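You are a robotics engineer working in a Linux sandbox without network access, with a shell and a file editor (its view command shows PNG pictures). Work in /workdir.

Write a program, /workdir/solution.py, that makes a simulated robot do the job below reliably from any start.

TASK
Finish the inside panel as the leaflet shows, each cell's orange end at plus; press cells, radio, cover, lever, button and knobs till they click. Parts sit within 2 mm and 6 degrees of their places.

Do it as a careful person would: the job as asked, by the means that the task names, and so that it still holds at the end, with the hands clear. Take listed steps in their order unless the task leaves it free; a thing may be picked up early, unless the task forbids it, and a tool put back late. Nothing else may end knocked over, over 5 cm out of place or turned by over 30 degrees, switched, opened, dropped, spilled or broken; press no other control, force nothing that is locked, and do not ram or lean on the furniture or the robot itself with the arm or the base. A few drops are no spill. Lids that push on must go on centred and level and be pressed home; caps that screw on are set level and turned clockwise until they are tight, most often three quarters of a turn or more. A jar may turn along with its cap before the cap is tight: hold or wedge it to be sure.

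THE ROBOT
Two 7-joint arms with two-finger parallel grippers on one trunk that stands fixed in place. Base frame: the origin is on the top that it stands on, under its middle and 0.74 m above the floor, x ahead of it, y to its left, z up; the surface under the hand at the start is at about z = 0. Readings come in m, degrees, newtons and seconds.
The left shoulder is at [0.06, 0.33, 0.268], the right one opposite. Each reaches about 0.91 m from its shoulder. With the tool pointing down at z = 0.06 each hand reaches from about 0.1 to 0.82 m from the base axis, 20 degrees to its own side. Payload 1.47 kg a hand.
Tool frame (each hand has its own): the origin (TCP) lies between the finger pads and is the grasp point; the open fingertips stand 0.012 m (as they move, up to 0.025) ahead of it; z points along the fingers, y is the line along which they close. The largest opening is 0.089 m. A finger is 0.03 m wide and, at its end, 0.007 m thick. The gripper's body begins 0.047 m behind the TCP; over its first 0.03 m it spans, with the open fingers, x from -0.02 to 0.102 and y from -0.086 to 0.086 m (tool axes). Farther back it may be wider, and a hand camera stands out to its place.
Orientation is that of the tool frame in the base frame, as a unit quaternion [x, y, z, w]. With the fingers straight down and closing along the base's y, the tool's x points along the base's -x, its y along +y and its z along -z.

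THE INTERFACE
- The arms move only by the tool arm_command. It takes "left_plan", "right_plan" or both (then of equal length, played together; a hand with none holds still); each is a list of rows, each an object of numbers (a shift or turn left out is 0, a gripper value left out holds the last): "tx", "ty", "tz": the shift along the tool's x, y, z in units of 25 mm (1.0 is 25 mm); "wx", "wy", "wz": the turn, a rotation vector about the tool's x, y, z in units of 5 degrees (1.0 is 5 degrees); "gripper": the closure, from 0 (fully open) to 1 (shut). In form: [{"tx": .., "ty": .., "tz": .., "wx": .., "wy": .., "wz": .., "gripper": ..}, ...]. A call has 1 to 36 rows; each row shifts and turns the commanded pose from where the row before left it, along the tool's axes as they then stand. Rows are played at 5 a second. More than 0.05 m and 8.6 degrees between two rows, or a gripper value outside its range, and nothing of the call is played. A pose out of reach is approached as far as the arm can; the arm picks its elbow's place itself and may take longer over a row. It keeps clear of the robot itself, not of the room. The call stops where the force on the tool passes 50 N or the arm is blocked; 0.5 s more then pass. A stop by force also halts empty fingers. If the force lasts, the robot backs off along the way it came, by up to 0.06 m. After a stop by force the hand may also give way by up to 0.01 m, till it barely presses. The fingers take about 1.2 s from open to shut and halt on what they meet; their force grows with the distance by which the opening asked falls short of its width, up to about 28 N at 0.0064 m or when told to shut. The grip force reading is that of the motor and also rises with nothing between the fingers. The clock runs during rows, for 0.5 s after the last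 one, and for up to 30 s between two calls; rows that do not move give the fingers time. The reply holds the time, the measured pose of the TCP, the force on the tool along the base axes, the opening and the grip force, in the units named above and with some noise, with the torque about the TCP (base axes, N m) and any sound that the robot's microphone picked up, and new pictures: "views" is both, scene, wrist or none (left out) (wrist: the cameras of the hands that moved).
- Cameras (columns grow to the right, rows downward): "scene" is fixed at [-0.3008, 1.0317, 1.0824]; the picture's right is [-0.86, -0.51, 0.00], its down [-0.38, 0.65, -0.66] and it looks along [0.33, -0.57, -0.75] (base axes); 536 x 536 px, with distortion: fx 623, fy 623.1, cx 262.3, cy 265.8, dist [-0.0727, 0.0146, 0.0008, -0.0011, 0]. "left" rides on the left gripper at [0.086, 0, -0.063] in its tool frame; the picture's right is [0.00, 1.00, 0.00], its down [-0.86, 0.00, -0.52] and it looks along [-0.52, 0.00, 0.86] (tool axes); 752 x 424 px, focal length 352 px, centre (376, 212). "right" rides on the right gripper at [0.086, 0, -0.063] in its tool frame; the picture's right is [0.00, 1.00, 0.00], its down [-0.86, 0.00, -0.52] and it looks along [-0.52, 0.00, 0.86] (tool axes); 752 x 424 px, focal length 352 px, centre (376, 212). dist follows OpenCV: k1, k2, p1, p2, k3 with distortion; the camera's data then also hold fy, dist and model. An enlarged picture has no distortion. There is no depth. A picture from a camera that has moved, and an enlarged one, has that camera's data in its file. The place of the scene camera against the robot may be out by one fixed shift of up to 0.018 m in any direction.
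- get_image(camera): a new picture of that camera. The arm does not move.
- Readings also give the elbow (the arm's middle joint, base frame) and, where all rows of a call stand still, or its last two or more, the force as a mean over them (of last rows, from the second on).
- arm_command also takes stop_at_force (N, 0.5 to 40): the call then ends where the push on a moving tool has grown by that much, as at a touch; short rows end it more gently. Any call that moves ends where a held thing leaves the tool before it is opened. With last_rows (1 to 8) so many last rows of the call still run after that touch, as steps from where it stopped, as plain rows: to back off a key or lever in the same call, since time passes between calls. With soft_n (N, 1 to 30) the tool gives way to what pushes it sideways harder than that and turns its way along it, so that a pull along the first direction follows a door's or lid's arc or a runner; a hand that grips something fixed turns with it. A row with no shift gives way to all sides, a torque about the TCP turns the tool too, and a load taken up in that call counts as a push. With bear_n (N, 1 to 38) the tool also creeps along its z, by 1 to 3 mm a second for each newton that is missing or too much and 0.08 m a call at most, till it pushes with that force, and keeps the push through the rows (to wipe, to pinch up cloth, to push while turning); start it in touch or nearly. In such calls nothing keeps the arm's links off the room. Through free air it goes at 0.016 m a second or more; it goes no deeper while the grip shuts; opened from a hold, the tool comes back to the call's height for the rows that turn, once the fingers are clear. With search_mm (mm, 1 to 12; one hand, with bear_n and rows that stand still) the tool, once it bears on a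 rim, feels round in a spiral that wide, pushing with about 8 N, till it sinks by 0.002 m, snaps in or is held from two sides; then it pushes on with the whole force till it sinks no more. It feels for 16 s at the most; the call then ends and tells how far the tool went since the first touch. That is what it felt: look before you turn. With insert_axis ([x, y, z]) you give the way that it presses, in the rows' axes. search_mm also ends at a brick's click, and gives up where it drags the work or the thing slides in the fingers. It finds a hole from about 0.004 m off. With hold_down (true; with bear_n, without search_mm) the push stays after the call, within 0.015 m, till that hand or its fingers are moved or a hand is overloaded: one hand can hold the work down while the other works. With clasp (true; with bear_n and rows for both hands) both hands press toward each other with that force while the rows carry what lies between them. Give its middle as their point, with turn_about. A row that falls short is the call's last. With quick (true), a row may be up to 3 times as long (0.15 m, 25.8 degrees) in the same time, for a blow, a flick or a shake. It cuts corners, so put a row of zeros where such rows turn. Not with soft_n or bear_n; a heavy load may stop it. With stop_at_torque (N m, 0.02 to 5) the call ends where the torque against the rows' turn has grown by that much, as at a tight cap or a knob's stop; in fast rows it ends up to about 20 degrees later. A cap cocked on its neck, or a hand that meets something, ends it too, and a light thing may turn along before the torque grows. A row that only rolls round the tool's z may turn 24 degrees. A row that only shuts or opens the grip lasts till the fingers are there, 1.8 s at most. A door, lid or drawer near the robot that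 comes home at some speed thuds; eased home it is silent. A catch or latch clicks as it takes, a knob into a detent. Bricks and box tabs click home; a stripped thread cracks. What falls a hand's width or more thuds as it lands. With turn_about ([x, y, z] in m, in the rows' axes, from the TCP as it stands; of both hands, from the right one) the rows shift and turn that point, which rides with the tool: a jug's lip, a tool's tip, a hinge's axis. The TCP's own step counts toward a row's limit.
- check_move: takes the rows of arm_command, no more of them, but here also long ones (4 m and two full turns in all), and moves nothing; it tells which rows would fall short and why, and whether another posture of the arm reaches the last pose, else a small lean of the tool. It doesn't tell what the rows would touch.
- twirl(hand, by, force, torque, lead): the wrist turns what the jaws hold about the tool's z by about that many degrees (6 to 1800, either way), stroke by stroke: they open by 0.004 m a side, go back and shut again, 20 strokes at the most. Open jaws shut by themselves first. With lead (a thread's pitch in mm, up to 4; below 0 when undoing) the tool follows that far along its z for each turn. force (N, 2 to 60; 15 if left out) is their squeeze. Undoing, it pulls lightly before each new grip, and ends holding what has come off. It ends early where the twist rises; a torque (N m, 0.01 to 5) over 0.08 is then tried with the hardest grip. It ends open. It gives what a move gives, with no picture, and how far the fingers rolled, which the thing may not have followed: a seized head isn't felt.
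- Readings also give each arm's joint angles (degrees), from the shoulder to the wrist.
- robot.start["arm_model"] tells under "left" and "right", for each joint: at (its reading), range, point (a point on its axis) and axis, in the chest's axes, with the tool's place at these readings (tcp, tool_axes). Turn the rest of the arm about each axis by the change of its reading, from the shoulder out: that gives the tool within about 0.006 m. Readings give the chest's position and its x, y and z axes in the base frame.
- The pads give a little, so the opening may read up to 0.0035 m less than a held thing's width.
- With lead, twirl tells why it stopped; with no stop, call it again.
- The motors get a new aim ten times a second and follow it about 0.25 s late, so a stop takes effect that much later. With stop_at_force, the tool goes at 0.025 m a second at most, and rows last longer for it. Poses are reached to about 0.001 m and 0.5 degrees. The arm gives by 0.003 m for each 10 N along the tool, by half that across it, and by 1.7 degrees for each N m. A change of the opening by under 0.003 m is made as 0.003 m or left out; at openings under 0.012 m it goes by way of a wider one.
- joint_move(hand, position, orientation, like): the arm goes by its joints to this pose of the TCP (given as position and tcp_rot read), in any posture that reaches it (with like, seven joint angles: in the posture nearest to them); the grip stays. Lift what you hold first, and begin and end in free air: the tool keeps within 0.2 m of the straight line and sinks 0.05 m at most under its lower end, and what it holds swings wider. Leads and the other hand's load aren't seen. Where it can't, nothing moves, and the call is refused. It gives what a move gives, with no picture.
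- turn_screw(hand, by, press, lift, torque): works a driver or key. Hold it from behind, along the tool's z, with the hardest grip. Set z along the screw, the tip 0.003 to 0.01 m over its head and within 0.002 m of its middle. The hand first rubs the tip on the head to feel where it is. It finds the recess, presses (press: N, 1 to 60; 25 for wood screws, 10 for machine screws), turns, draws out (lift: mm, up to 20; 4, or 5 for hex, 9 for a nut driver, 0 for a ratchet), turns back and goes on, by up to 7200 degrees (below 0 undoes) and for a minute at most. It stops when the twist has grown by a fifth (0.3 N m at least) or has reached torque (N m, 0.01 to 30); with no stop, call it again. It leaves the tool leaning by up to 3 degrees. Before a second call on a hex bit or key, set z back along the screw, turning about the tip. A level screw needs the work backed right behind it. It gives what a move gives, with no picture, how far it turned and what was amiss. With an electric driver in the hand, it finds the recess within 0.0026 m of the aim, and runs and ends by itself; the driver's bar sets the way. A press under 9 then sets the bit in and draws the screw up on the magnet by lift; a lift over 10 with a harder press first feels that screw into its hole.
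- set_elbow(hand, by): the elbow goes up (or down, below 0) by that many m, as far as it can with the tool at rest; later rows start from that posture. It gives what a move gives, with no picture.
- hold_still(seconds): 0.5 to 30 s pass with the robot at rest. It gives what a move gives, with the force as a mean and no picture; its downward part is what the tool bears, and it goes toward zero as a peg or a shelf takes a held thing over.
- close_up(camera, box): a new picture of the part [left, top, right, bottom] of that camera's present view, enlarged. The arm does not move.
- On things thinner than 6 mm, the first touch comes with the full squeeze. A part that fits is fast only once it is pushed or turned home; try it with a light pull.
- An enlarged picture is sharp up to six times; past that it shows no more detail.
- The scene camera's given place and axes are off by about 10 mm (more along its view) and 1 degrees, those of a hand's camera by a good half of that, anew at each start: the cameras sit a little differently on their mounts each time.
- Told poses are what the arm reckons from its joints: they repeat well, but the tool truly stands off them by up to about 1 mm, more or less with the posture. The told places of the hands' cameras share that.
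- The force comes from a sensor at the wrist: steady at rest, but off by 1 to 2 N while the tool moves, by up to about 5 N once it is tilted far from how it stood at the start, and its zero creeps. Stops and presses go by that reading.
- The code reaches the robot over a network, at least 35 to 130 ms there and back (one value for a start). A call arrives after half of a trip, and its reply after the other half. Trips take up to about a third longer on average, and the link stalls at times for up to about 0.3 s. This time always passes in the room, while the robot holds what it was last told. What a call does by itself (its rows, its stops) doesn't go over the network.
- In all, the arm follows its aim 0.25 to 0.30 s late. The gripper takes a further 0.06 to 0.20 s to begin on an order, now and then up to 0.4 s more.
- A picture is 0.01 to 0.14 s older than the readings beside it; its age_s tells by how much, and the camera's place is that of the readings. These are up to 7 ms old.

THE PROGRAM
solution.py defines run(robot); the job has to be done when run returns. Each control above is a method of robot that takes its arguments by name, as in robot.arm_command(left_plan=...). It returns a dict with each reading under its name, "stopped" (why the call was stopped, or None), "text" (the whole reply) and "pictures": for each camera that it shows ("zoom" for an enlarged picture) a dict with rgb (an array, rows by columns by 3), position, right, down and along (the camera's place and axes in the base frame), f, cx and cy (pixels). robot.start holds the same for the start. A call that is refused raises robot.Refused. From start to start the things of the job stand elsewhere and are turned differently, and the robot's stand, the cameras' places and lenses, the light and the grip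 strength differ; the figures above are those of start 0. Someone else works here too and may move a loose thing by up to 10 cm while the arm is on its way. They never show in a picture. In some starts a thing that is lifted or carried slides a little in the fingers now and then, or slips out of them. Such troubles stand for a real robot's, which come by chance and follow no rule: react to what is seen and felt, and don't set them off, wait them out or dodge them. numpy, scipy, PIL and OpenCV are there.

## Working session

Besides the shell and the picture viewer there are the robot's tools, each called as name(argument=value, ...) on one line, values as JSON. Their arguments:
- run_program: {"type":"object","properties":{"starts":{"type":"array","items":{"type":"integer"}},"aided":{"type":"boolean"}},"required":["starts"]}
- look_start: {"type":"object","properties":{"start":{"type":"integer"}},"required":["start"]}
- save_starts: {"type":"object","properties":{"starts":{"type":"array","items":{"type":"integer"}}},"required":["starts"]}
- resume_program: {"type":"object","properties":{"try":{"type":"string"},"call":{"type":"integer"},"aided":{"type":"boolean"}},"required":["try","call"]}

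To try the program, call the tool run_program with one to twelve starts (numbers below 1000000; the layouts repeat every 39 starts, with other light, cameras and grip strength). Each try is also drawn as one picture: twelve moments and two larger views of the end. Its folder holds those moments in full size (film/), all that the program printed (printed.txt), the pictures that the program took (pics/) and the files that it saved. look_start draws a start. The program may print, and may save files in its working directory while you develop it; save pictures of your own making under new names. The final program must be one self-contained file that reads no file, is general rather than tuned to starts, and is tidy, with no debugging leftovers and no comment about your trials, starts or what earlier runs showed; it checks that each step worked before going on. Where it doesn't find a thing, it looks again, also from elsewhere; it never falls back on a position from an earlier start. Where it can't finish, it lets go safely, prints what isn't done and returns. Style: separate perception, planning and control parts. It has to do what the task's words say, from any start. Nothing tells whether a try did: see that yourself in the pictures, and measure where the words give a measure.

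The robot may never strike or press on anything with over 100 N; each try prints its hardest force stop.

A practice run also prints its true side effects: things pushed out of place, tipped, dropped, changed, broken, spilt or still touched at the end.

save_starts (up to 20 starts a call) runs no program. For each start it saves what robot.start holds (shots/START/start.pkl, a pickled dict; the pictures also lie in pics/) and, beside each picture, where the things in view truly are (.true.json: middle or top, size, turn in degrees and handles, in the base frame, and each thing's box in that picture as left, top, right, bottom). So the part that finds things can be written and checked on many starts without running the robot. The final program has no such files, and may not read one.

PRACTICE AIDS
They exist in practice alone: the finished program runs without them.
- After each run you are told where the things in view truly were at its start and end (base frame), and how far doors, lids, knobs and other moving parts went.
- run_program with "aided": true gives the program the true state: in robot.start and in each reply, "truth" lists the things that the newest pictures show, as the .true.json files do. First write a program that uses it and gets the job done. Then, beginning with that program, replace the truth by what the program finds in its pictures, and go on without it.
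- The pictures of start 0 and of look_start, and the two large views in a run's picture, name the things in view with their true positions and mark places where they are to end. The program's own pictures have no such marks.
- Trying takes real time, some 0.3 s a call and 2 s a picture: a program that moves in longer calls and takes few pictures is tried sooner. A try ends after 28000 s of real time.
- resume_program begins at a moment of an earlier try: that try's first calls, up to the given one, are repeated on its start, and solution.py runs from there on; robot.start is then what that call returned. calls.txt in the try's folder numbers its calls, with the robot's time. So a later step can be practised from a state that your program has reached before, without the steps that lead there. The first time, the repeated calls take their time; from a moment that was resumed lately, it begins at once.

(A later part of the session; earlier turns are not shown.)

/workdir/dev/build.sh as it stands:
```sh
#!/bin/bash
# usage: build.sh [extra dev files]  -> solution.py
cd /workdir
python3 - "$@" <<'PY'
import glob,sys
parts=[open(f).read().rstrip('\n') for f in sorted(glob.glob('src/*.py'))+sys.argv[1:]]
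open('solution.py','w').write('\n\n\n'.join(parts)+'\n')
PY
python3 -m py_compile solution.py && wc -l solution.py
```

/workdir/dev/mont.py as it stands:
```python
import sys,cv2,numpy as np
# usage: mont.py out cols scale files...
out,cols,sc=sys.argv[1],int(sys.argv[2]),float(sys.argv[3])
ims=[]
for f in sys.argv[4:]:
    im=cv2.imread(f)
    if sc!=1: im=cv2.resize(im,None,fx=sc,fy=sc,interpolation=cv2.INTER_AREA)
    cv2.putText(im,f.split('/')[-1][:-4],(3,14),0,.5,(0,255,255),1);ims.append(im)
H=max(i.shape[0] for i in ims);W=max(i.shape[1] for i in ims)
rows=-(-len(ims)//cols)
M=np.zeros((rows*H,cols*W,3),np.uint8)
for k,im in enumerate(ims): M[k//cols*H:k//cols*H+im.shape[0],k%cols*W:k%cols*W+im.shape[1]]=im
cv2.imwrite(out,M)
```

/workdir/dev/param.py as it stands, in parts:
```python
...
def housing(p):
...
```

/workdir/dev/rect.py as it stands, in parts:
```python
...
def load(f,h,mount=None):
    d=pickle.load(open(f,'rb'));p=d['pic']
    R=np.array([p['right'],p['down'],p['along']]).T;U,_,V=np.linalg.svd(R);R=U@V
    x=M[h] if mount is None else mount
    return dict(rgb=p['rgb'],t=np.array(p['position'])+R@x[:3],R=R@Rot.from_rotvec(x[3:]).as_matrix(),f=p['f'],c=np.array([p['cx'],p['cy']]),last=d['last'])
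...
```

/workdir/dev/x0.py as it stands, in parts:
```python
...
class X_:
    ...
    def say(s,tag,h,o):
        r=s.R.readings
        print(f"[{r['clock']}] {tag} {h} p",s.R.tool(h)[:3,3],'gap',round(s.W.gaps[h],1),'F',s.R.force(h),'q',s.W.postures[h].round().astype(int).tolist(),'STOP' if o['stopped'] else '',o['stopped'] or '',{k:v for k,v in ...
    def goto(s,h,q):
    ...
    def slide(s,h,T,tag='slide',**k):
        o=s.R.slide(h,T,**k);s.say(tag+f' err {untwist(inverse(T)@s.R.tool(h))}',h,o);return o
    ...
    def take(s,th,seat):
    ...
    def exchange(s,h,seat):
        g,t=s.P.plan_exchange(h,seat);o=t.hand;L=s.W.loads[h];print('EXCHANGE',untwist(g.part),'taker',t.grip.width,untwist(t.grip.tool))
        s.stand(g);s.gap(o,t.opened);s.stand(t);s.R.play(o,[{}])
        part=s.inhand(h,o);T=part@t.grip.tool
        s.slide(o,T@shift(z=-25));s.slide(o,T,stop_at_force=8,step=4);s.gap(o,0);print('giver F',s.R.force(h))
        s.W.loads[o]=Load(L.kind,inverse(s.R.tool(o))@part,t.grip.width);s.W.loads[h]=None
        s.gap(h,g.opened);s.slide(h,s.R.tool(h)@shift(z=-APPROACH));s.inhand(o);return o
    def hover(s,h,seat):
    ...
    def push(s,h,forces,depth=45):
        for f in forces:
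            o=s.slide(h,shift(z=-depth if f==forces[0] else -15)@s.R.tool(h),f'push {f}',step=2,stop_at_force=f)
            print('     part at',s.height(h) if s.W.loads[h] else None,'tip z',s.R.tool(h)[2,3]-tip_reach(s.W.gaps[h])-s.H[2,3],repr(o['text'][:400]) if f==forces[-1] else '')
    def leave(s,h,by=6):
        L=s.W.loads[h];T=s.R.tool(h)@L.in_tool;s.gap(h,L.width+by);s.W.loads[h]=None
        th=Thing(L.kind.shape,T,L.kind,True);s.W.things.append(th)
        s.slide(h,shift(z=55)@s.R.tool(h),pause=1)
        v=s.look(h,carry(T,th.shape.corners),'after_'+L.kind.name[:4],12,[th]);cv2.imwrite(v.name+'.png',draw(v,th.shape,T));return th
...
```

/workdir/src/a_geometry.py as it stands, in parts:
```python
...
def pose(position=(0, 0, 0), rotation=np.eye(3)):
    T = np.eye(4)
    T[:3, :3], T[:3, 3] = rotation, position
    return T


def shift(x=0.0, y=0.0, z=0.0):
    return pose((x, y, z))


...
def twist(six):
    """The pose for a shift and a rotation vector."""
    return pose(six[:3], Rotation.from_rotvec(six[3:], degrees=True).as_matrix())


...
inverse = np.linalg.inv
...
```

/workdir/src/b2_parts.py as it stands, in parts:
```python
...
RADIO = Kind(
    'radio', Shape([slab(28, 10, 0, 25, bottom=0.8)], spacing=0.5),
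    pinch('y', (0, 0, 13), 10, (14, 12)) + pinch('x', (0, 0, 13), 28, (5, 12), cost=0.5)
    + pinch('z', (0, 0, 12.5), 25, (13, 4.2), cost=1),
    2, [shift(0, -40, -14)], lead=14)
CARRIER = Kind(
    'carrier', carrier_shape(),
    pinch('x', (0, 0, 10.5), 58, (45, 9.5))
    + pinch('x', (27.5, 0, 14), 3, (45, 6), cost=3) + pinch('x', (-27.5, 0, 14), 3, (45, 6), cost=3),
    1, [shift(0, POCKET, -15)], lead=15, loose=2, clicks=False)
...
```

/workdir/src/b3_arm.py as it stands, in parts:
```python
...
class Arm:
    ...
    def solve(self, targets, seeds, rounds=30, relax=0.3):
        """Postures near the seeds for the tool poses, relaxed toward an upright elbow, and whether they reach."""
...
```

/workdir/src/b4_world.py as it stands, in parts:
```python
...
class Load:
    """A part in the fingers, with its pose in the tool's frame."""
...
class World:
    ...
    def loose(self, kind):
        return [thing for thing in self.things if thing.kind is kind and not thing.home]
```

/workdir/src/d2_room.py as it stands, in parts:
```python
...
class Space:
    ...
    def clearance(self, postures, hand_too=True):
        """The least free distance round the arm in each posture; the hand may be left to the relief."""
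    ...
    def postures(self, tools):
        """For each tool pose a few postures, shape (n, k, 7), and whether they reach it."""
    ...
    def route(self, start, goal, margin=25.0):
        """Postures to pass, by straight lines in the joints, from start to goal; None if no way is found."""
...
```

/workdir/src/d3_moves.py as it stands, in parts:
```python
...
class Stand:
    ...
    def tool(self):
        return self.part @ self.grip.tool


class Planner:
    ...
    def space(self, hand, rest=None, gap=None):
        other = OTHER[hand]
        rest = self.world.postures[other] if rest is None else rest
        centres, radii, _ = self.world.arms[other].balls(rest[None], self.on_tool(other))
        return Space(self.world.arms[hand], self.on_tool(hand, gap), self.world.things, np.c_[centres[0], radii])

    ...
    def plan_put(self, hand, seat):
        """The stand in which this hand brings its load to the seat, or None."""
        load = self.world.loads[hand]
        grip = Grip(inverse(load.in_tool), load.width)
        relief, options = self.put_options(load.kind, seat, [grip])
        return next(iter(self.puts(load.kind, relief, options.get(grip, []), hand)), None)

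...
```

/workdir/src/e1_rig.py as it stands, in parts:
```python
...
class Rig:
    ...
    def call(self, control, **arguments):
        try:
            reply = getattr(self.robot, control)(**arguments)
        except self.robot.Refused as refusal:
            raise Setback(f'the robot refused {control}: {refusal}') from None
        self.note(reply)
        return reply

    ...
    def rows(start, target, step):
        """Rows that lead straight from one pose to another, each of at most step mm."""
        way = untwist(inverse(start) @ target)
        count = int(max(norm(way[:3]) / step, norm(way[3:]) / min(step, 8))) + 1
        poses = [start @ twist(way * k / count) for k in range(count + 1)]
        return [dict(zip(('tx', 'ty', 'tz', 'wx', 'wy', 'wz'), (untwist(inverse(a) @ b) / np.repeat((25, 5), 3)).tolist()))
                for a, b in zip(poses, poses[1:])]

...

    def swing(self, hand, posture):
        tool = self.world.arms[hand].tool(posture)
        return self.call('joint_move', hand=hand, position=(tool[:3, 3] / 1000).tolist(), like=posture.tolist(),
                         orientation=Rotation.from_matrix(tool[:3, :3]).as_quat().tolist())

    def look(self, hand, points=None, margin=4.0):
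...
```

run_program(starts=[0])

```text
start 0: the program crashed; ended at 57 s after 24 calls; force stops 0; side effects: inside radio is still touched; picture: runs/010_start0/film.png
truly, at the start (base frame, m): cell carrier middle [0.352, 0.03, 0.011], turned -75.0 degrees; return spring cassette middle [0.327, 0.156, 0.009], turned 177.0 degrees; lever spindle middle [0.092, 0.589, 0.025], turned -96.0 degrees; radio module middle [0.373, 0.336, 0.005], turned 11.0 degrees; alkaline cell middle [0.097, -0.002, 0.012], turned -83.0 degrees; alkaline cell middle [0.103, -0.05, 0.012], turned 97.0 degrees; alkaline cell middle [0.109, -0.097, 0.012], turned 97.0 degrees; alkaline cell middle [0.114, -0.145, 0.012], turned -83.0 degrees; cell cover middle [0.474, -0.198, 0.009], turned 94.0 degrees; paddle lever middle [0.371, 0.569, 0.01], turned 160.0 degrees; lever button middle [0.025, 0.247, 0.007], turned 122.0 degrees; thumb turn knob middle [0.341, 0.437, 0.013], turned -135.0 degrees; privacy turn knob middle [0.299, 0.25, 0.013], turned 165.0 degrees; inside panel leaflet middle [0.547, 0.148, 0.133], turned -95.0 degrees; inside panel housing middle [0.22, 0.2, 0.022], turned -90.0 degrees; lever parts board middle [0.118, 0.511, 0.013], turned -96.0 degrees
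truly, at the end (base frame, m): cell carrier middle [0.352, 0.03, 0.011], turned -75.0 degrees; return spring cassette middle [0.327, 0.156, 0.009], turned 177.0 degrees; lever spindle middle [0.092, 0.589, 0.025], turned -96.0 degrees; radio module middle [0.318, 0.127, 0.183], turned 67.0 degrees; alkaline cell middle [0.097, -0.002, 0.012], turned -83.0 degrees; alkaline cell middle [0.103, -0.05, 0.012], turned 97.0 degrees; alkaline cell middle [0.109, -0.097, 0.012], turned 97.0 degrees; alkaline cell middle [0.114, -0.145, 0.012], turned -83.0 degrees; paddle lever middle [0.371, 0.569, 0.01], turned 160.0 degrees; lever button middle [0.025, 0.247, 0.007], turned 122.0 degrees; thumb turn knob middle [0.341, 0.437, 0.013], turned -135.0 degrees; privacy turn knob middle [0.299, 0.25, 0.013], turned 165.0 degrees; inside panel housing middle [0.22, 0.2, 0.022], turned -90.0 degrees; inside panel leaflet middle [0.547, 0.148, 0.133], turned -95.0 degrees; cell board middle [0.106, -0.074, 0.005], turned -83.0 degrees; lever parts board middle [0.118, 0.511, 0.013], turned -96.0 degrees
l's z of": [320.0, -130.0]}
[48.4] slide err [-0.01  0.93 -0.28 -0.46 -0.06 -0.07] right p [310.8 112.9 205.9] gap 18.0 F [0.1 0.5 0.4] q [64, -7, -2, 145, 11, 6, -105]   {"right joints allow a turn about the tool's z of": [320.0, -130.0]}
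[49.6] gap 0.0 right p [310.6 112.6 205.2] gap 10.0 F [-0.2 -0.2  0.3] q [64, -7, -2, 145, 11, 6, -106]   {"right joints allow a turn about the tool's z of": [320.0, -130.0]}
giver F [0.4 0.8 0.1]
[50.9] gap 36.0 left p [329.8 153.1 183.4] gap 36.0 F [0.1 0.1 0. ] q [2, -12, 0, 147, 50, 78, -140]   {"left joints allow a turn about the tool's z of": [30.0, -310.0]}
[52.4] slide err [-0.82  0.05  0.54  0.04 -0.03 -0.09] left p [348.8 197.5 218.1] gap 36.0 F [-0.4 -0.2 -0.2] q [-2, -11, -5, 140, 43, 86, -138]   {"left joints allow a turn about the tool's z of": [30.0, -310.0]}
   fit v04_in_radi moved [-0.3  -0.45 -0.29 -0.2  -0.97 -0.06] support 0.92 0.92
[56.8] swing like [-85, -20, 0, 120, 0, 80, 0] left p [ 91.7 704.4 331.5] gap 36.0 F [0.  0.3 0.1] q [-82, -20, -3, 120, -1, 80, 1]   {}
Traceback (most recent call last):
  File "solution.py", line 1353, in run
    h=do(RADIO,[4,10,20,30,40]);x.leave(h)
  File "solution.py", line 1352, in do
    x.hover(h,S);x.push(h,forces);return h
    ~~~~~~~^^^^^
  File "solution.py", line 1323, in hover
    st=s.P.plan_put(h,seat);L=s.W.loads[h];k=L.kind;s.stand(st)
                                                    ~~~~~~~^^^^
  File "solution.py", line 1284, in stand
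    s.goto(st.hand,st.before)
    ~~~~~~^^^^^^^^^^^^^^^^^^^
  File "solution.py", line 1280, in goto
    o=s.R.swing(h,w);s.say(f'swing like {w.round().astype(int).tolist()}',h,o)
  File "solution.py", line 1210, in swing
    return self.call('joint_move', hand=hand, position=(tool[:3, 3] / 1000).tolist(), like=posture.tolist(),
           ~~~~~~~~~^^^^^^^^^^^^^^^^^^^^^^^^^^^^^^^^^^^^^^^^^^^^^^^^^^^^^^^^^^^^^^^^^^^^^^^^^^^^^^^^^^^^^^^^
  File "solution.py", line 1175, in call
    raise Setback(f'the robot refused {control}: {refusal}') from None
<run_path>.Setback: the robot refused joint_move: it found no way there; nothing moved
```

```bash
cd /workdir; cut -c1-210 runs/010_start0/printed.txt | head -40; python3 dev/mont.py dev/m1.png 2 1 runs/010_start0/v*.png
```

```text
TAKE radio left cost 16.2 w 28 [ -0.   -22.77  -3.   -69.28 -69.28 -69.28]
[9.4] swing like [-20, -8, 2, 110, 0, 78, -66] right p [ 474.9 -466.4  324.7] gap 88.8 F [-0.4  0.5  0.2] q [-20, -8, 2, 110, 0, 78, -66]   {}
[12.4] swing like [-85, -20, 0, 120, 0, 80, 0] right p [  92.9 -704.9  331.2] gap 88.8 F [0.1 0.7 0.3] q [-82, -20, -2, 120, -1, 80, 1]   {}
[19.4] swing like [-1, -13, 0, 156, 0, 36, -170] left p [388.3 339.   87.3] gap 88.8 F [0.  0.2 0. ] q [2, -12, -4, 156, -1, 36, -170]   {}
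[21.1] gap 42.0 left p [388.3 338.9  87.4] gap 42.0 F [0.  0.2 0.3] q [2, -12, -4, 156, -1, 36, -170]   {"left joints allow a turn about the tool's z of": [10.0, -360.0]}
   fit v01_pre_radi moved [-0.44  0.31 -0.08 -0.56 -0.12  0.09] support 0.74 0.72
[23.1] slide err [ 0.26 -0.08  0.29  0.07  0.11  0.21] left p [387.8 338.4  39.2] gap 42.0 F [0.  0.2 0.3] q [2, -3, -4, 158, 0, 24, -171]   {"left joints allow a turn about the tool's z of": [0.0, -350.0]}
[24.3] slide err [-0.36 -0.01 -0.7   0.2  -0.1  -0.24] left p [388.5 338.6  28.2] gap 42.0 F [-0.1  0.5  0.5] q [2, -1, -4, 158, 0, 22, -170]   {"left joints allow a turn about the tool's z of": [0.0, -340.0]}
[25.8] gap 0.0 left p [388.3 338.5  28.5] gap 28.0 F [0.6 0.2 1.5] q [2, -1, -4, 159, 0, 21, -170]   {"left joints allow a turn about the tool's z of": [0.0, -340.0]}
[27.3] lift err [ 0.08  0.12  0.2  -0.1  -0.13  0.  ] left p [388.2 338.6  83.3] gap 28.0 F [0.1 0.2 0.3] q [2, -12, -4, 157, -2, 34, -169]   {"left joints allow a turn about the tool's z of": [10.0, -360.0]}
   fit v02_in_radi moved [-0.18  0.23  0.39  1.43  0.12 -0.1 ] support 0.91 0.92
EXCHANGE [321.45 132.91 171.95 -11.74 -46.11 149.51] taker 10 [ -0.     0.    40.85 180.     0.     0.  ]
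[35.7] swing like [1, -11, 0, 147, 50, 78, -140] left p [329.5 152.7 183.7] gap 28.0 F [0. 0. 0.] q [2, -12, 0, 147, 50, 78, -140]   {}
[37.5] gap 18.0 right p [  92.9 -704.9  331.2] gap 18.0 F [-0.2  0.4  0.4] q [-82, -20, -2, 120, -1, 80, 1]   {"right joints allow a turn about the tool's z of": [180.0, -240.0]}
[41.0] swing like [-11, -20, -1, 133, 3, 49, -50] right p [ 492.5 -416.8  281.9] gap 18.0 F [-0.2  0.4  0.1] q [-11, -20, -1, 134, 3, 49, -50]   {}
[44.0] swing like [60, -19, 0, 147, 7, 18, -101] right p [296.2  81.6 255. ] gap 18.0 F [-0.1  0.7  0.6] q [60, -19, 0, 146, 7, 18, -101]   {}
   fit v03_in_radi moved [ 0.39  0.14 -0.26 -0.61  0.03  0.15] support 0.91 0.91
[46.3] slide err [-0.38  0.35 -0.31  0.13 -0.12 -0.27] right p [304.6  99.3 226. ] gap 18.0 F [-0.3  0.3  0.2] q [62, -12, -1, 146, 8, 11, -103]   {"right joints allow a turn about the tool's z of": [320.0, -13
[48.4] slide err [-0.01  0.93 -0.28 -0.46 -0.06 -0.07] right p [310.8 112.9 205.9] gap 18.0 F [0.1 0.5 0.4] q [64, -7, -2, 145, 11, 6, -105]   {"right joints allow a turn about the tool's z of": [320.0, -130.0]
[49.6] gap 0.0 right p [310.6 112.6 205.2] gap 10.0 F [-0.2 -0.2  0.3] q [64, -7, -2, 145, 11, 6, -106]   {"right joints allow a turn about the tool's z of": [320.0, -130.0]}
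giver F [0.4 0.8 0.1]
[50.9] gap 36.0 left p [329.8 153.1 183.4] gap 36.0 F [0.1 0.1 0. ] q [2, -12, 0, 147, 50, 78, -140]   {"left joints allow a turn about the tool's z of": [30.0, -310.0]}
[52.4] slide err [-0.82  0.05  0.54  0.04 -0.03 -0.09] left p [348.8 197.5 218.1] gap 36.0 F [-0.4 -0.2 -0.2] q [-2, -11, -5, 140, 43, 86, -138]   {"left joints allow a turn about the tool's z of": [30.0, -310.
   fit v04_in_radi moved [-0.3  -0.45 -0.29 -0.2  -0.97 -0.06] support 0.92 0.92
[56.8] swing like [-85, -20, 0, 120, 0, 80, 0] left p [ 91.7 704.4 331.5] gap 36.0 F [0.  0.3 0.1] q [-82, -20, -3, 120, -1, 80, 1]   {}
Traceback (most recent call last):
  File "solution.py", line 1353, in run
    h=do(RADIO,[4,10,20,30,40]);x.leave(h)
  File "solution.py", line 1352, in do
    x.hover(h,S);x.push(h,forces);return h
    ~~~~~~~^^^^^
  File "solution.py", line 1323, in hover
    st=s.P.plan_put(h,seat);L=s.W.loads[h];k=L.kind;s.stand(st)
                                                    ~~~~~~~^^^^
  File "solution.py", line 1284, in stand
    s.goto(st.hand,st.before)
```

View /workdir/dev/m1.png

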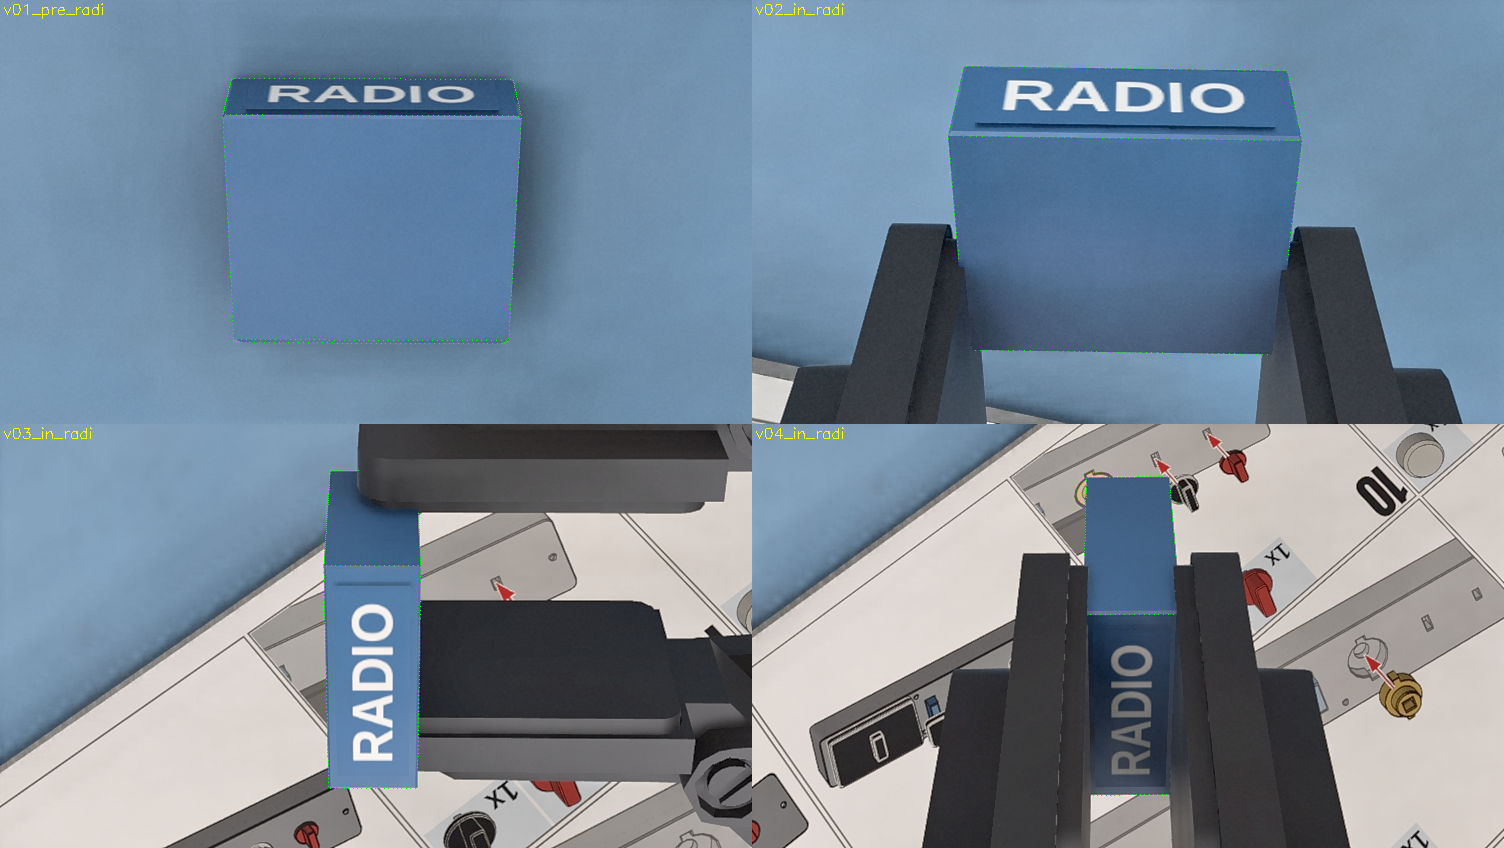

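```bash
cd /workdir; tail -4 runs/010_start0/calls.txt; cat > dev/x2.py <<'EOF'
def run(robot):
    import json
    print(list(robot.start))
    st=pickle.load(open('/workdir/shots/0/start.pkl','rb'));robot.start={**st,**robot.start}
    x=X_(robot,json.load(open('/workdir/shots/0/pics/000_scene.true.json'))['things']);W=x.W
    W.things.remove(W.loose(RADIO)[0]);W.loads['right']=Load(RADIO,inverse(twist(np.array([0,0,40.85,180,0,0.]))),10)
    s=x.P.plan_put('right',W.housing.pose@RADIO.seats[0]);h='right';A=W.arms[h]
    print(s.before,A.tool(s.before),x.P.space(h).route(W.postures[h],s.before))
    def tryq(q,tag):
        try: x.say(tag+str(q.round().tolist()),h,x.R.swing(h,q));return True
        except Setback as e: print(tag,q.round(),A.tool(q)[:3,3],e)
    T=A.tool(s.before)
    print(robot.check_move(right_plan=x.R.rows(x.R.tool(h),T,40))['text'])
    for dz in(0,30,60,90,120,160):
        q=A.solve(shift(z=dz)@T,s.before[None],relax=0)[0][0]
        if tryq(q,f'dz{dz}'):break
    for dz in(90,60,45,30,15,0):
        q=A.solve(shift(z=dz)@T,s.before[None],relax=0)[0][0]
        tryq(q,f'down dz{dz}')
EOF
dev/build.sh dev/truth.py dev/x0.py dev/x2.py
```

```text
20 50.9 s arm_command
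21 52.4 s arm_command
22 52.5 s close_up
23 56.8 s joint_move
1364 solution.py
```

resume_program(try="010_start0", call=23)

```text
start 0: the program ran to its end; ended at 59 s after 13 calls; force stops 0; side effects: inside radio is still touched; picture: runs/011_start0/film.png
truly, at the start (base frame, m): cell carrier middle [0.352, 0.03, 0.011], turned -75.0 degrees; return spring cassette middle [0.327, 0.156, 0.009], turned 177.0 degrees; lever spindle middle [0.092, 0.589, 0.025], turned -96.0 degrees; radio module middle [0.373, 0.336, 0.005], turned 11.0 degrees; alkaline cell middle [0.097, -0.002, 0.012], turned -83.0 degrees; alkaline cell middle [0.103, -0.05, 0.012], turned 97.0 degrees; alkaline cell middle [0.109, -0.097, 0.012], turned 97.0 degrees; alkaline cell middle [0.114, -0.145, 0.012], turned -83.0 degrees; cell cover middle [0.474, -0.198, 0.009], turned 94.0 degrees; paddle lever middle [0.371, 0.569, 0.01], turned 160.0 degrees; lever button middle [0.025, 0.247, 0.007], turned 122.0 degrees; thumb turn knob middle [0.341, 0.437, 0.013], turned -135.0 degrees; privacy turn knob middle [0.299, 0.25, 0.013], turned 165.0 degrees; inside panel leaflet middle [0.547, 0.148, 0.133], turned -95.0 degrees; inside panel housing middle [0.22, 0.2, 0.022], turned -90.0 degrees; lever parts board middle [0.118, 0.511, 0.013], turned -96.0 degrees
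truly, at the end (base frame, m): cell carrier middle [0.352, 0.03, 0.011], turned -75.0 degrees; return spring cassette middle [0.327, 0.156, 0.009], turned 177.0 degrees; lever spindle middle [0.092, 0.589, 0.025], turned -96.0 degrees; radio module middle [0.318, 0.127, 0.183], turned 67.0 degrees; alkaline cell middle [0.097, -0.002, 0.012], turned -83.0 degrees; alkaline cell middle [0.103, -0.05, 0.012], turned 97.0 degrees; alkaline cell middle [0.109, -0.097, 0.012], turned 97.0 degrees; alkaline cell middle [0.114, -0.145, 0.012], turned -83.0 degrees; paddle lever middle [0.371, 0.569, 0.01], turned 160.0 degrees; lever button middle [0.025, 0.247, 0.007], turned 122.0 degrees; thumb turn knob middle [0.341, 0.437, 0.013], turned -135.0 degrees; privacy turn knob middle [0.299, 0.25, 0.013], turned 165.0 degrees; inside panel housing middle [0.22, 0.2, 0.022], turned -90.0 degrees; inside panel leaflet middle [0.547, 0.148, 0.133], turned -95.0 degrees; cell board middle [0.106, -0.074, 0.005], turned -83.0 degrees; lever parts board middle [0.118, 0.511, 0.013], turned -96.0 degrees
['stopped', 'text', 'clock', 'left_position', 'left_tcp_rot', 'left_contact_force', 'left_wrist_torque', 'left_finger_gap', 'left_grip_force', 'left_joint angles', 'left_elbow', 'right_position', 'right_tcp_rot', 'right_contact_force', 'right_wrist_torque', 'right_finger_gap', 'right_grip_force', 'right_joint angles', 'right_elbow', 'chest position', 'chest axes', 'pictures', 'arm_model']
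[ 71.9   16.9   -0.   115.87   0.01  47.22  71.91] [[  1.    -0.    -0.   220.  ]
 [  0.    -1.     0.   160.  ]
 [  0.     0.    -1.   110.55]
 [  0.     0.     0.     1.  ]] [array([ 71.9 ,  16.9 ,  -0.  , 115.87,   0.01,  47.22,  71.91])]
every row is in reach
dz0 [ 72.  17.  -0. 116.   0.  47.  72.] [220.   160.   110.55] the robot refused joint_move: it found no way there; nothing moved
dz30 [ 72.  14.  -0. 114.   0.  52.  72.] [220.   160.   140.55] the robot refused joint_move: it found no way there; nothing moved
dz60 [ 72.  12.  -0. 112.   0.  56.  72.] [220.   160.   170.55] the robot refused joint_move: it found no way there; nothing moved
dz90 [ 72.  10.  -0. 109.   0.  61.  72.] [220.   160.   200.55] the robot refused joint_move: it found no way there; nothing moved
dz120 [ 72.   9.  -0. 106.   0.  65.  72.] [220.   160.   230.55] the robot refused joint_move: it found no way there; nothing moved
dz160 [ 72.   7.  -0. 101.   0.  72.  72.] [220.   160.   270.55] the robot refused joint_move: it found no way there; nothing moved
down dz90 [ 72.  10.  -0. 109.   0.  61.  72.] [220.   160.   200.55] the robot refused joint_move: it found no way there; nothing moved
down dz60 [ 72.  12.  -0. 112.   0.  56.  72.] [220.   160.   170.55] the robot refused joint_move: it found no way there; nothing moved
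down dz45 [ 72.  13.  -0. 113.   0.  54.  72.] [220.   160.   155.55] the robot refused joint_move: it found no way there; nothing moved
down dz30 [ 72.  14.  -0. 114.   0.  52.  72.] [220.   160.   140.55] the robot refused joint_move: it found no way there; nothing moved
down dz15 [ 72.  16.  -0. 115.   0.  49.  72.] [220.   160.   125.55] the robot refused joint_move: it found no way there; nothing moved
down dz0 [ 72.  17.  -0. 116.   0.  47.  72.] [220.   160.   110.55] the robot refused joint_move: it found no way there; nothing moved
```

```bash
cd /workdir; cat > dev/x2.py <<'EOF'
def run(robot):
    import json
    x=X_(robot,json.load(open('/workdir/shots/0/pics/000_scene.true.json'))['things']);W=x.W
    W.things.remove(W.loose(RADIO)[0]);W.loads['right']=Load(RADIO,inverse(twist(np.array([0,0,40.85,180,0,0.]))),10)
    s=x.P.plan_put('right',W.housing.pose@RADIO.seats[0]);h='right';A=W.arms[h]
    def tryq(q,tag):
        t=time.time()
        try: x.say(tag+str(q.round().tolist()),h,x.R.swing(h,q));return True
        except Setback as e: print(tag,q.round(),A.tool(q)[:3,3],e,round(time.time()-t,1))
    q0=W.postures[h].copy();print(q0,x.P.space(h).clearance(np.linspace(q0,s.before,10)))
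    for f in(.9,.75,.5,.25,.1,0):
        if tryq(q0+f*(s.before-q0),f'f{f}'):break
    tryq(s.before,'rest of way')
    x.slide(h,shift(-40,0,40)@x.R.tool(h))
    tryq(s.before,'again')
    tryq(q0,'back')
    tryq(s.before,'again')
EOF
dev/build.sh dev/truth.py dev/x0.py dev/x2.py
```

```text
1362 solution.py
```

resume_program(try="010_start0", call=23)

```text
start 0: the program ran to its end; ended at 66 s after 6 calls; force stops 0; side effects: inside radio is still touched; picture: runs/012_start0/film.png
truly, at the start (base frame, m): cell carrier middle [0.352, 0.03, 0.011], turned -75.0 degrees; return spring cassette middle [0.327, 0.156, 0.009], turned 177.0 degrees; lever spindle middle [0.092, 0.589, 0.025], turned -96.0 degrees; radio module middle [0.373, 0.336, 0.005], turned 11.0 degrees; alkaline cell middle [0.097, -0.002, 0.012], turned -83.0 degrees; alkaline cell middle [0.103, -0.05, 0.012], turned 97.0 degrees; alkaline cell middle [0.109, -0.097, 0.012], turned 97.0 degrees; alkaline cell middle [0.114, -0.145, 0.012], turned -83.0 degrees; cell cover middle [0.474, -0.198, 0.009], turned 94.0 degrees; paddle lever middle [0.371, 0.569, 0.01], turned 160.0 degrees; lever button middle [0.025, 0.247, 0.007], turned 122.0 degrees; thumb turn knob middle [0.341, 0.437, 0.013], turned -135.0 degrees; privacy turn knob middle [0.299, 0.25, 0.013], turned 165.0 degrees; inside panel leaflet middle [0.547, 0.148, 0.133], turned -95.0 degrees; inside panel housing middle [0.22, 0.2, 0.022], turned -90.0 degrees; lever parts board middle [0.118, 0.511, 0.013], turned -96.0 degrees
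truly, at the end (base frame, m): cell carrier middle [0.352, 0.03, 0.011], turned -75.0 degrees; return spring cassette middle [0.327, 0.156, 0.009], turned 177.0 degrees; lever spindle middle [0.092, 0.589, 0.025], turned -96.0 degrees; radio module middle [0.22, 0.16, 0.083], turned -90.0 degrees; alkaline cell middle [0.097, -0.002, 0.012], turned -83.0 degrees; alkaline cell middle [0.103, -0.05, 0.012], turned 97.0 degrees; alkaline cell middle [0.109, -0.097, 0.012], turned 97.0 degrees; alkaline cell middle [0.114, -0.145, 0.012], turned -83.0 degrees; cell cover middle [0.474, -0.198, 0.009], turned 94.0 degrees; paddle lever middle [0.371, 0.569, 0.01], turned 160.0 degrees; lever button middle [0.025, 0.247, 0.007], turned 122.0 degrees; privacy turn knob middle [0.299, 0.25, 0.013], turned 165.0 degrees; inside panel housing middle [0.22, 0.2, 0.022], turned -90.0 degrees; cell board middle [0.106, -0.074, 0.005], turned -83.0 degrees; inside panel leaflet middle [0.547, 0.148, 0.133], turned -95.0 degrees; lever parts board middle [0.118, 0.511, 0.013], turned -96.0 degrees
[  63.5   -6.8   -2.   144.9   11.3    6.2 -105.5] [131.33 116.96 103.03  90.18  78.43  67.58  57.4   48.04  39.3   31.  ]
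[61.1] f0.9[71.0, 15.0, -0.0, 119.0, 1.0, 43.0, 54.0] right p [228.1 159.5 118.7] gap 10.0 F [-0.2  0.1  0. ] q [70, 14, 1, 119, 1, 43, 54]   {}
[62.4] rest of way[72.0, 17.0, -0.0, 116.0, 0.0, 47.0, 72.0] right p [220.6 159.9 110.9] gap 10.0 F [-0.3  0.3  0.2] q [73, 17, -1, 116, 0, 47, 72]   {}
[63.7] slide err [-0.1   0.4  -0.1  -0.23 -0.46 -0.11] right p [180.5 159.5 151. ] gap 10.0 F [-0.3  0.   0. ] q [75, 12, 1, 116, 0, 53, 76]   {"right joints allow a turn about the tool's z of": [100.0, -260.0]}
[64.7] again[72.0, 17.0, -0.0, 116.0, 0.0, 47.0, 72.0] right p [220.  159.3 110.1] gap 10.0 F [-0.4 -0.1 -0.1] q [72, 17, 0, 116, 0, 47, 72]   {}
back [  64.   -7.   -2.  145.   11.    6. -106.] [310.67 112.98 205.13] the robot refused joint_move: it found no way there; nothing moved 0.5
[65.7] again[72.0, 17.0, -0.0, 116.0, 0.0, 47.0, 72.0] right p [220.1 159.5 110.6] gap 10.0 F [0.  0.6 0.1] q [72, 17, 0, 116, 0, 47, 72]   {}
```

```bash
cd /workdir; python3 - <<'EOF'
s=open('/workdir/src/e1_rig.py').read()
s=s.replace('''    def swing(self, hand, posture):
        tool = self.world.arms[hand].tool(posture)
        return self.call('joint_move', hand=hand, position=(tool[:3, 3] / 1000).tolist(), like=posture.tolist(),
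                         orientation=Rotation.from_matrix(tool[:3, :3]).as_quat().tolist())
''','''    def swing(self, hand, posture, halvings=2):
        """Goes straight in the joints; a way that the robot refuses as a whole is gone in halves."""
        tool = self.world.arms[hand].tool(posture)
        try:
            return self.call('joint_move', hand=hand, position=(tool[:3, 3] / 1000).tolist(), like=posture.tolist(),
                             orientation=Rotation.from_matrix(tool[:3, :3]).as_quat().tolist())
        except Setback:
            if not halvings:
                raise
        reply = self.swing(hand, (self.world.postures[hand] + posture) / 2, halvings - 1)
        return reply if reply['stopped'] else self.swing(hand, posture, halvings - 1)
''')
open('/workdir/src/e1_rig.py','w').write(s)
s=open('/workdir/dev/x0.py').read()
s=s.replace("if not k.startswith(('left_','right_','chest'))","if not k.startswith(('left','right','chest'))")
open('/workdir/dev/x0.py','w').write(s)
EOF
cat > dev/x1.py <<'EOF'
def run(robot):
    import json
    x=X_(robot,json.load(open('/workdir/shots/0/pics/000_scene.true.json'))['things']);W=x.W
    def do(k,forces,seat=0,which=0):
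        S=W.housing.pose@k.seats[seat];h=x.take(W.loose(k)[which],S)
        while not x.P.plan_put(h,S): h=x.exchange(h,S)
        x.hover(h,S);x.push(h,forces);return h
    h=do(RADIO,[4,10,20,30,40]);x.leave(h)
    h=do(CARRIER,[4,10,20]);x.leave(h)
EOF
dev/build.sh dev/truth.py dev/x0.py dev/x1.py
```

```text
1361 solution.py
```

run_program(starts=[0])

```text
start 0: the program ran to its end; ended at 109 s after 56 calls; force stops 0; side effects: none; picture: runs/013_start0/film.png
truly, at the start (base frame, m): cell carrier middle [0.352, 0.03, 0.011], turned -75.0 degrees; return spring cassette middle [0.327, 0.156, 0.009], turned 177.0 degrees; lever spindle middle [0.092, 0.589, 0.025], turned -96.0 degrees; radio module middle [0.373, 0.336, 0.005], turned 11.0 degrees; alkaline cell middle [0.097, -0.002, 0.012], turned -83.0 degrees; alkaline cell middle [0.103, -0.05, 0.012], turned 97.0 degrees; alkaline cell middle [0.109, -0.097, 0.012], turned 97.0 degrees; alkaline cell middle [0.114, -0.145, 0.012], turned -83.0 degrees; cell cover middle [0.474, -0.198, 0.009], turned 94.0 degrees; paddle lever middle [0.371, 0.569, 0.01], turned 160.0 degrees; lever button middle [0.025, 0.247, 0.007], turned 122.0 degrees; thumb turn knob middle [0.341, 0.437, 0.013], turned -135.0 degrees; privacy turn knob middle [0.299, 0.25, 0.013], turned 165.0 degrees; inside panel leaflet middle [0.547, 0.148, 0.133], turned -95.0 degrees; inside panel housing middle [0.22, 0.2, 0.022], turned -90.0 degrees; lever parts board middle [0.118, 0.511, 0.013], turned -96.0 degrees
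truly, at the end (base frame, m): cell carrier middle [0.22, 0.091, 0.031], turned -90.0 degrees; return spring cassette middle [0.327, 0.156, 0.009], turned 177.0 degrees; lever spindle middle [0.092, 0.589, 0.025], turned -96.0 degrees; radio module middle [0.221, 0.161, 0.033], turned -90.0 degrees; alkaline cell middle [0.097, -0.002, 0.012], turned -83.0 degrees; alkaline cell middle [0.103, -0.05, 0.012], turned 97.0 degrees; alkaline cell middle [0.109, -0.097, 0.012], turned 97.0 degrees; alkaline cell middle [0.114, -0.145, 0.012], turned -83.0 degrees; cell cover middle [0.474, -0.198, 0.009], turned 94.0 degrees; paddle lever middle [0.371, 0.569, 0.01], turned 160.0 degrees; lever button middle [0.025, 0.247, 0.007], turned 122.0 degrees; thumb turn knob middle [0.341, 0.437, 0.013], turned -135.0 degrees; privacy turn knob middle [0.299, 0.25, 0.013], turned 165.0 degrees; inside panel housing middle [0.22, 0.2, 0.022], turned -90.0 degrees; cell board middle [0.106, -0.074, 0.005], turned -83.0 degrees; inside panel leaflet middle [0.547, 0.148, 0.133], turned -95.0 degrees
  0.4  0.1] q [67, 10, 2, 132, -1, 38, -21]   {}
[100.0] slide err [-0.11 -0.    0.32  0.02 -0.13  0.12] right p [220.1  90.1  74.1] gap 58.0 F [-0.4  0.3 -0.2] q [67, 10, 2, 132, -1, 37, -21]   {}
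[102.7] push 4 err [  0.4  -0.1 -27.4   0.    0.    0. ] right p [220.   90.5  56.5] gap 58.0 F [0.1 0.4 0.6] q [67, 13, 2, 133, -1, 34, -20] STOP stopped in row 11 (right hand): the force on the tool changed by as much as was asked; the commanded pose now lies on the row's line, as far along as the tool got {'stopped in row 11 (right hand)': "the force on the tool changed by as much as was asked; the commanded pose now lies on the row's line, as far along as the tool got"}
     part at [  -0.11 -109.79  -14.92] tip z -0.1909166767589241 
[104.1] push 10 err [ -0.2  -0.2 -15.    0.    0.    0. ] right p [219.8  90.3  56.5] gap 58.0 F [-0.4 -0.3  1.5] q [67, 13, 3, 133, -1, 34, -20] STOP stopped in row 4 (right hand): the force on the tool changed by as much as was asked; the commanded pose now lies on the row's line, as far along as the tool got {'stopped in row 4 (right hand)': "the force on the tool changed by as much as was asked; the commanded pose now lies on the row's line, as far along as the tool got"}
     part at [  -0.31 -109.99  -14.92] tip z -0.1909166767589241 
[105.9] push 20 err [  0.4   0.1 -15.1   0.    0.    0. ] right p [219.9  90.7  56.6] gap 58.0 F [-0.1  0.6 -0.1] q [66, 13, 3, 133, -1, 34, -20] STOP stopped in row 6 (right hand): the force on the tool changed by as much as was asked; the commanded pose now lies on the row's line, as far along as the tool got {'stopped in row 6 (right hand)': "the force on the tool changed by as much as was asked; the commanded pose now lies on the row's line, as far along as the tool got"}
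     part at [  -0.21 -109.59  -14.82] tip z -0.09091667675892978 'clock: 105.9\nleft_position: [0.0928, 0.704, 0.3314]\nleft_tcp_rot: [0.738, 0.675, -0.001, 0.0]\nleft_contact_force: [-0.1, -0.1, 0.2]\nleft_wrist_torque: [0.02, 0.0, -0.01]\nleft_finger_gap: 0.036\nleft_grip_force: 0.1\nleft_joint angles: [-82.1, -20.0, -2.4, 120.0, -0.9, 80.1, 0.7]\nleft_elbow: [0.0511, 0.2801, 0.5611]\nright_position: [0.2199, 0.0907, 0.0566]\nright_tcp_rot: [0.705, 0.709, 0.0, 0.0]\nrigh'
[106.9] gap 64.0 right p [219.8  90.7  56.4] gap 64.0 F [0.  0.3 0.1] q [66, 13, 3, 133, -1, 34, -20]   {}
[108.4] slide err [-0.6 -0.  -0.2  0.   0.   0. ] right p [219.8  90.1 111.6] gap 64.0 F [-0.3 -0.2 -0.1] q [66, 6, 4, 131, -1, 43, -21]   {}
```

```bash
cd /workdir; sed -i "s/'STOP' if o\['stopped'\] else '',o\['stopped'\] or '',/(o['stopped'] or '')[:14]+(o['stopped'] or '').partition('):')[2][:50],/; s/if not k.startswith(('left','right','chest'))/if not k.startswith(('left','right','chest','stopped'))/; s/,repr(o\['text'\]\[:400\]) if f==forces\[-1\] else ''//" dev/x0.py; tail -n +23 runs/013_start0/printed.txt | sed 's/the force on the tool changed.*got//; s/{.*//' | cut -c1-180; python3 dev/mont.py dev/m1.png 2 1 runs/013_start0/v0[5-9]*.png runs/013_start0/v1*.png
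```

```text
[49.6] slide err [-0.11  0.51  0.03  0.18 -0.06 -0.01] left p [348.9 196.4 218.4] gap 36.0 F [-0.2  0.3  0.2] q [1, -11, -8, 140, 43, 86, -139]   
   fit v04_in_radi moved [-0.21 -0.09 -0.16 -0.12 -1.    0.03] support 0.91 0.91
[54.1] swing like [-85, -20, 0, 120, 0, 80, 0] left p [ 91.9 704.3 331.7] gap 36.0 F [-0.2  0.   0.1] q [-82, -20, -2, 120, -1, 80, 1]   
[58.5] swing like [72, 17, 0, 115, 1, 48, 71] right p [220.7 159.9 112.3] gap 10.0 F [-0.5  0.   0.2] q [72, 17, -1, 116, 1, 48, 71]   
[60.0] slide err [ 0.02 -0.1   0.49  0.16  0.05 -0.23] right p [220.6 160.1  90.7] gap 10.0 F [-0.3  0.2  0.3] q [72, 19, 0, 116, 1, 45, 70]   
   fit v05_hover_radi moved [ 0.28 -0.03  0.14  0.12 -0.22  0.21] support 0.87 0.86
   fit v05_hover_radi moved [ 0.07 -0.67  0.72 -0.08  0.08  0.13] support 0.78 0.86
[61.8] slide err [ 0.03 -0.01 -0.29  0.01 -0.11  0.15] right p [220.7 159.5  81.1] gap 10.0 F [-0.1  0.   0.3] q [72, 20, 0, 117, 2, 44, 70]   
[62.9] slide err [ 0.33  0.48  0.01 -0.11 -0.11 -0.08] right p [221.  159.   80.8] gap 10.0 F [0.  0.5 0.2] q [72, 20, 0, 116, 1, 44, 70]   
[65.3] push 4 err [ -1.23  -0.21 -31.48  -0.     0.11   0.  ] right p [220.4 159.4  67.3] gap 10.0 F [0.7 2.2 0.6] q [72, 22, 0, 117, 1, 42, 70] STOP stopped in row 9 (right hand):
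     part at [ -0.27 -40.17 -10.51] tip z 7.027746693926545 
[67.5] push 10 err [-0.08 -1.14 -9.91 -0.    0.11  0.  ] right p [220.5 160.6  62.2] gap 10.0 F [-0.5 -0.2  0.2] q [72, 22, 0, 117, 1, 41, 71] STOP stopped in row 7 (right hand): "
     part at [ -0.08 -38.96 -15.61] tip z 1.9277466939265437 
[69.5] push 20 err [ -0.14   1.09 -15.09   0.    -0.11  -0.  ] right p [220.6 159.6  62.3] gap 10.0 F [-0.8  0.4  0.8] q [72, 22, 0, 117, 1, 41, 71] STOP stopped in row 7 (right ha
     part at [ -0.06 -39.96 -15.51] tip z 2.0277466939265523 
[72.0] push 30 err [ -0.37  -0.21 -15.     0.    -0.    -0.  ] right p [220.5 159.9  62.3] gap 10.0 F [-1.3  0.6  0. ] q [71, 22, 0, 117, 1, 41, 71] STOP stopped in row 8 (right ha
     part at [ -0.16 -39.66 -15.51] tip z 2.0277466939265523 
[74.3] push 40 err [ -0.36  -0.71 -14.7   -0.     0.46   0.  ] right p [220.4 160.7  62. ] gap 10.0 F [ -5.9 -12.9  29.3] q [72, 22, 0, 117, 1, 41, 71]   
     part at [  0.08 -38.86 -15.81] tip z 1.727746693926548 'clock: 74.3\nleft_position: [0.0927, 0.704, 0.3315]\nleft_tcp_rot: [0.738, 0.675, -0.001, 0.0]\nleft_contact_force: [-0
[76.5] gap 16.0 right p [220.5 160.   62. ] gap 16.0 F [-0.2 -0.2  0.2] q [72, 22, 0, 117, 1, 41, 71]   
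[77.9] slide err [-0.35  0.54 15.21 -0.23 -0.46  0.  ] right p [220.  159.4 101.8] gap 16.0 F [0.1 0.4 0.1] q [71, 18, 1, 116, 1, 47, 71]   
TAKE carrier right cost 6.7 w 58 [  -0.     -0.     35.73 -127.28 -127.28   -0.  ]
[82.5] swing like [51, 10, 0, 128, 0, 42, -54] right p [352.3  29.7  97.1] gap 16.0 F [-0.3  0.4  0. ] q [52, 10, -2, 128, 1, 42, -55]   
[84.2] gap 72.0 right p [352.4  29.9  96.6] gap 72.4 F [0.  0.6 0.3] q [52, 10, -2, 128, 1, 42, -55]   
   fit v07_pre_carr moved [-0.48  0.03 -0.47  0.24  0.08  0.38] support 0.7 0.78
[86.4] slide err [-0.17  0.12  0.11 -0.22 -0.42  0.11] right p [351.8  29.6  47.9] gap 72.4 F [0.  0.3 0. ] q [52, 16, -1, 130, 0, 34, -54]   
[87.7] slide err [-0.12 -0.25  0.41  0.04  0.11 -0.46] right p [351.4  29.6  35.6] gap 72.4 F [-0.1  0.4  0. ] q [52, 18, -1, 130, 1, 32, -56]   
[89.7] gap 0.0 right p [351.4  29.5  35.8] gap 58.0 F [-0.2  0.4 -0.2] q [52, 18, -1, 130, 1, 32, -56]   
[91.2] lift err [ 0.44 -0.08  0.1  -0.   -0.   -0.  ] right p [351.2  29.9  90.7] gap 58.0 F [-0.6  0.3  0.1] q [51, 10, 0, 129, 0, 40, -55]   
   fit v08_in_carr moved [-0.26 -0.34 -0.46 -0.    0.02  0.15] support 0.71 0.81
[93.8] swing like [58, 8, 0, 129, 0, 41, -44] right p [313.5  63.4 110.1] gap 58.0 F [-0.2  0.1 -0.1] q [55, 8, 2, 129, -1, 41, -44]   
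[95.1] swing like [69, 6, 0, 131, 0, 42, -21] right p [219.9  90.  105.5] gap 58.0 F [-0.2  0.3 -0.3] q [62, 6, 7, 131, -1, 42, -20]   
[96.5] slide err [-0.32  0.02  0.48 -0.27  0.16 -0.02] right p [220.   89.8  84.2] gap 58.0 F [ 0.1  0.5 -0.3] q [67, 9, 2, 132, -1, 38, -20]   
   fit v09_hover_carr moved [ 0.01  0.   -0.01 -0.03 -0.11  0.02] support 0.7 0.79
   fit v09_hover_carr moved [-0.24  0.11  0.76  0.01  0.01  0.16] support 0.8 0.78
[98.9] slide err [ 0.19  0.3  -1.18  0.02 -0.13  0.12] right p [220.4  90.4  75.6] gap 58.0 F [-0.2  0.4  0.1] q [67, 10, 2, 132, -1, 38, -21]   
[100.0] slide err [-0.11 -0.    0.32  0.02 -0.13  0.12] right p [220.1  90.1  74.1] gap 58.0 F [-0.4  0.3 -0.2] q [67, 10, 2, 132, -1, 37, -21]   
[102.7] push 4 err [  0.4  -0.1 -27.4   0.    0.    0. ] right p [220.   90.5  56.5] gap 58.0 F [0.1 0.4 0.6] q [67, 13, 2, 133, -1, 34, -20] STOP stopped in row 11 (right hand): "
     part at [  -0.11 -109.79  -14.92] tip z -0.1909166767589241 
[104.1] push 10 err [ -0.2  -0.2 -15.    0.    0.    0. ] right p [219.8  90.3  56.5] gap 58.0 F [-0.4 -0.3  1.5] q [67, 13, 3, 133, -1, 34, -20] STOP stopped in row 4 (right hand)
     part at [  -0.31 -109.99  -14.92] tip z -0.1909166767589241 
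[105.9] push 20 err [  0.4   0.1 -15.1   0.    0.    0. ] right p [219.9  90.7  56.6] gap 58.0 F [-0.1  0.6 -0.1] q [66, 13, 3, 133, -1, 34, -20] STOP stopped in row 6 (right hand)
     part at [  -0.21 -109.59  -14.82] tip z -0.09091667675892978 'clock: 105.9\nleft_position: [0.0928, 0.704, 0.3314]\nleft_tcp_rot: [0.738, 0.675, -0.001, 0.0]\nleft_contact_for
[106.9] gap 64.0 right p [219.8  90.7  56.4] gap 64.0 F [0.  0.3 0.1] q [66, 13, 3, 133, -1, 34, -20]   
[108.4] slide err [-0.6 -0.  -0.2  0.   0.   0. ] right p [219.8  90.1 111.6] gap 64.0 F [-0.3 -0.2 -0.1] q [66, 6, 4, 131, -1, 43, -21]   
```

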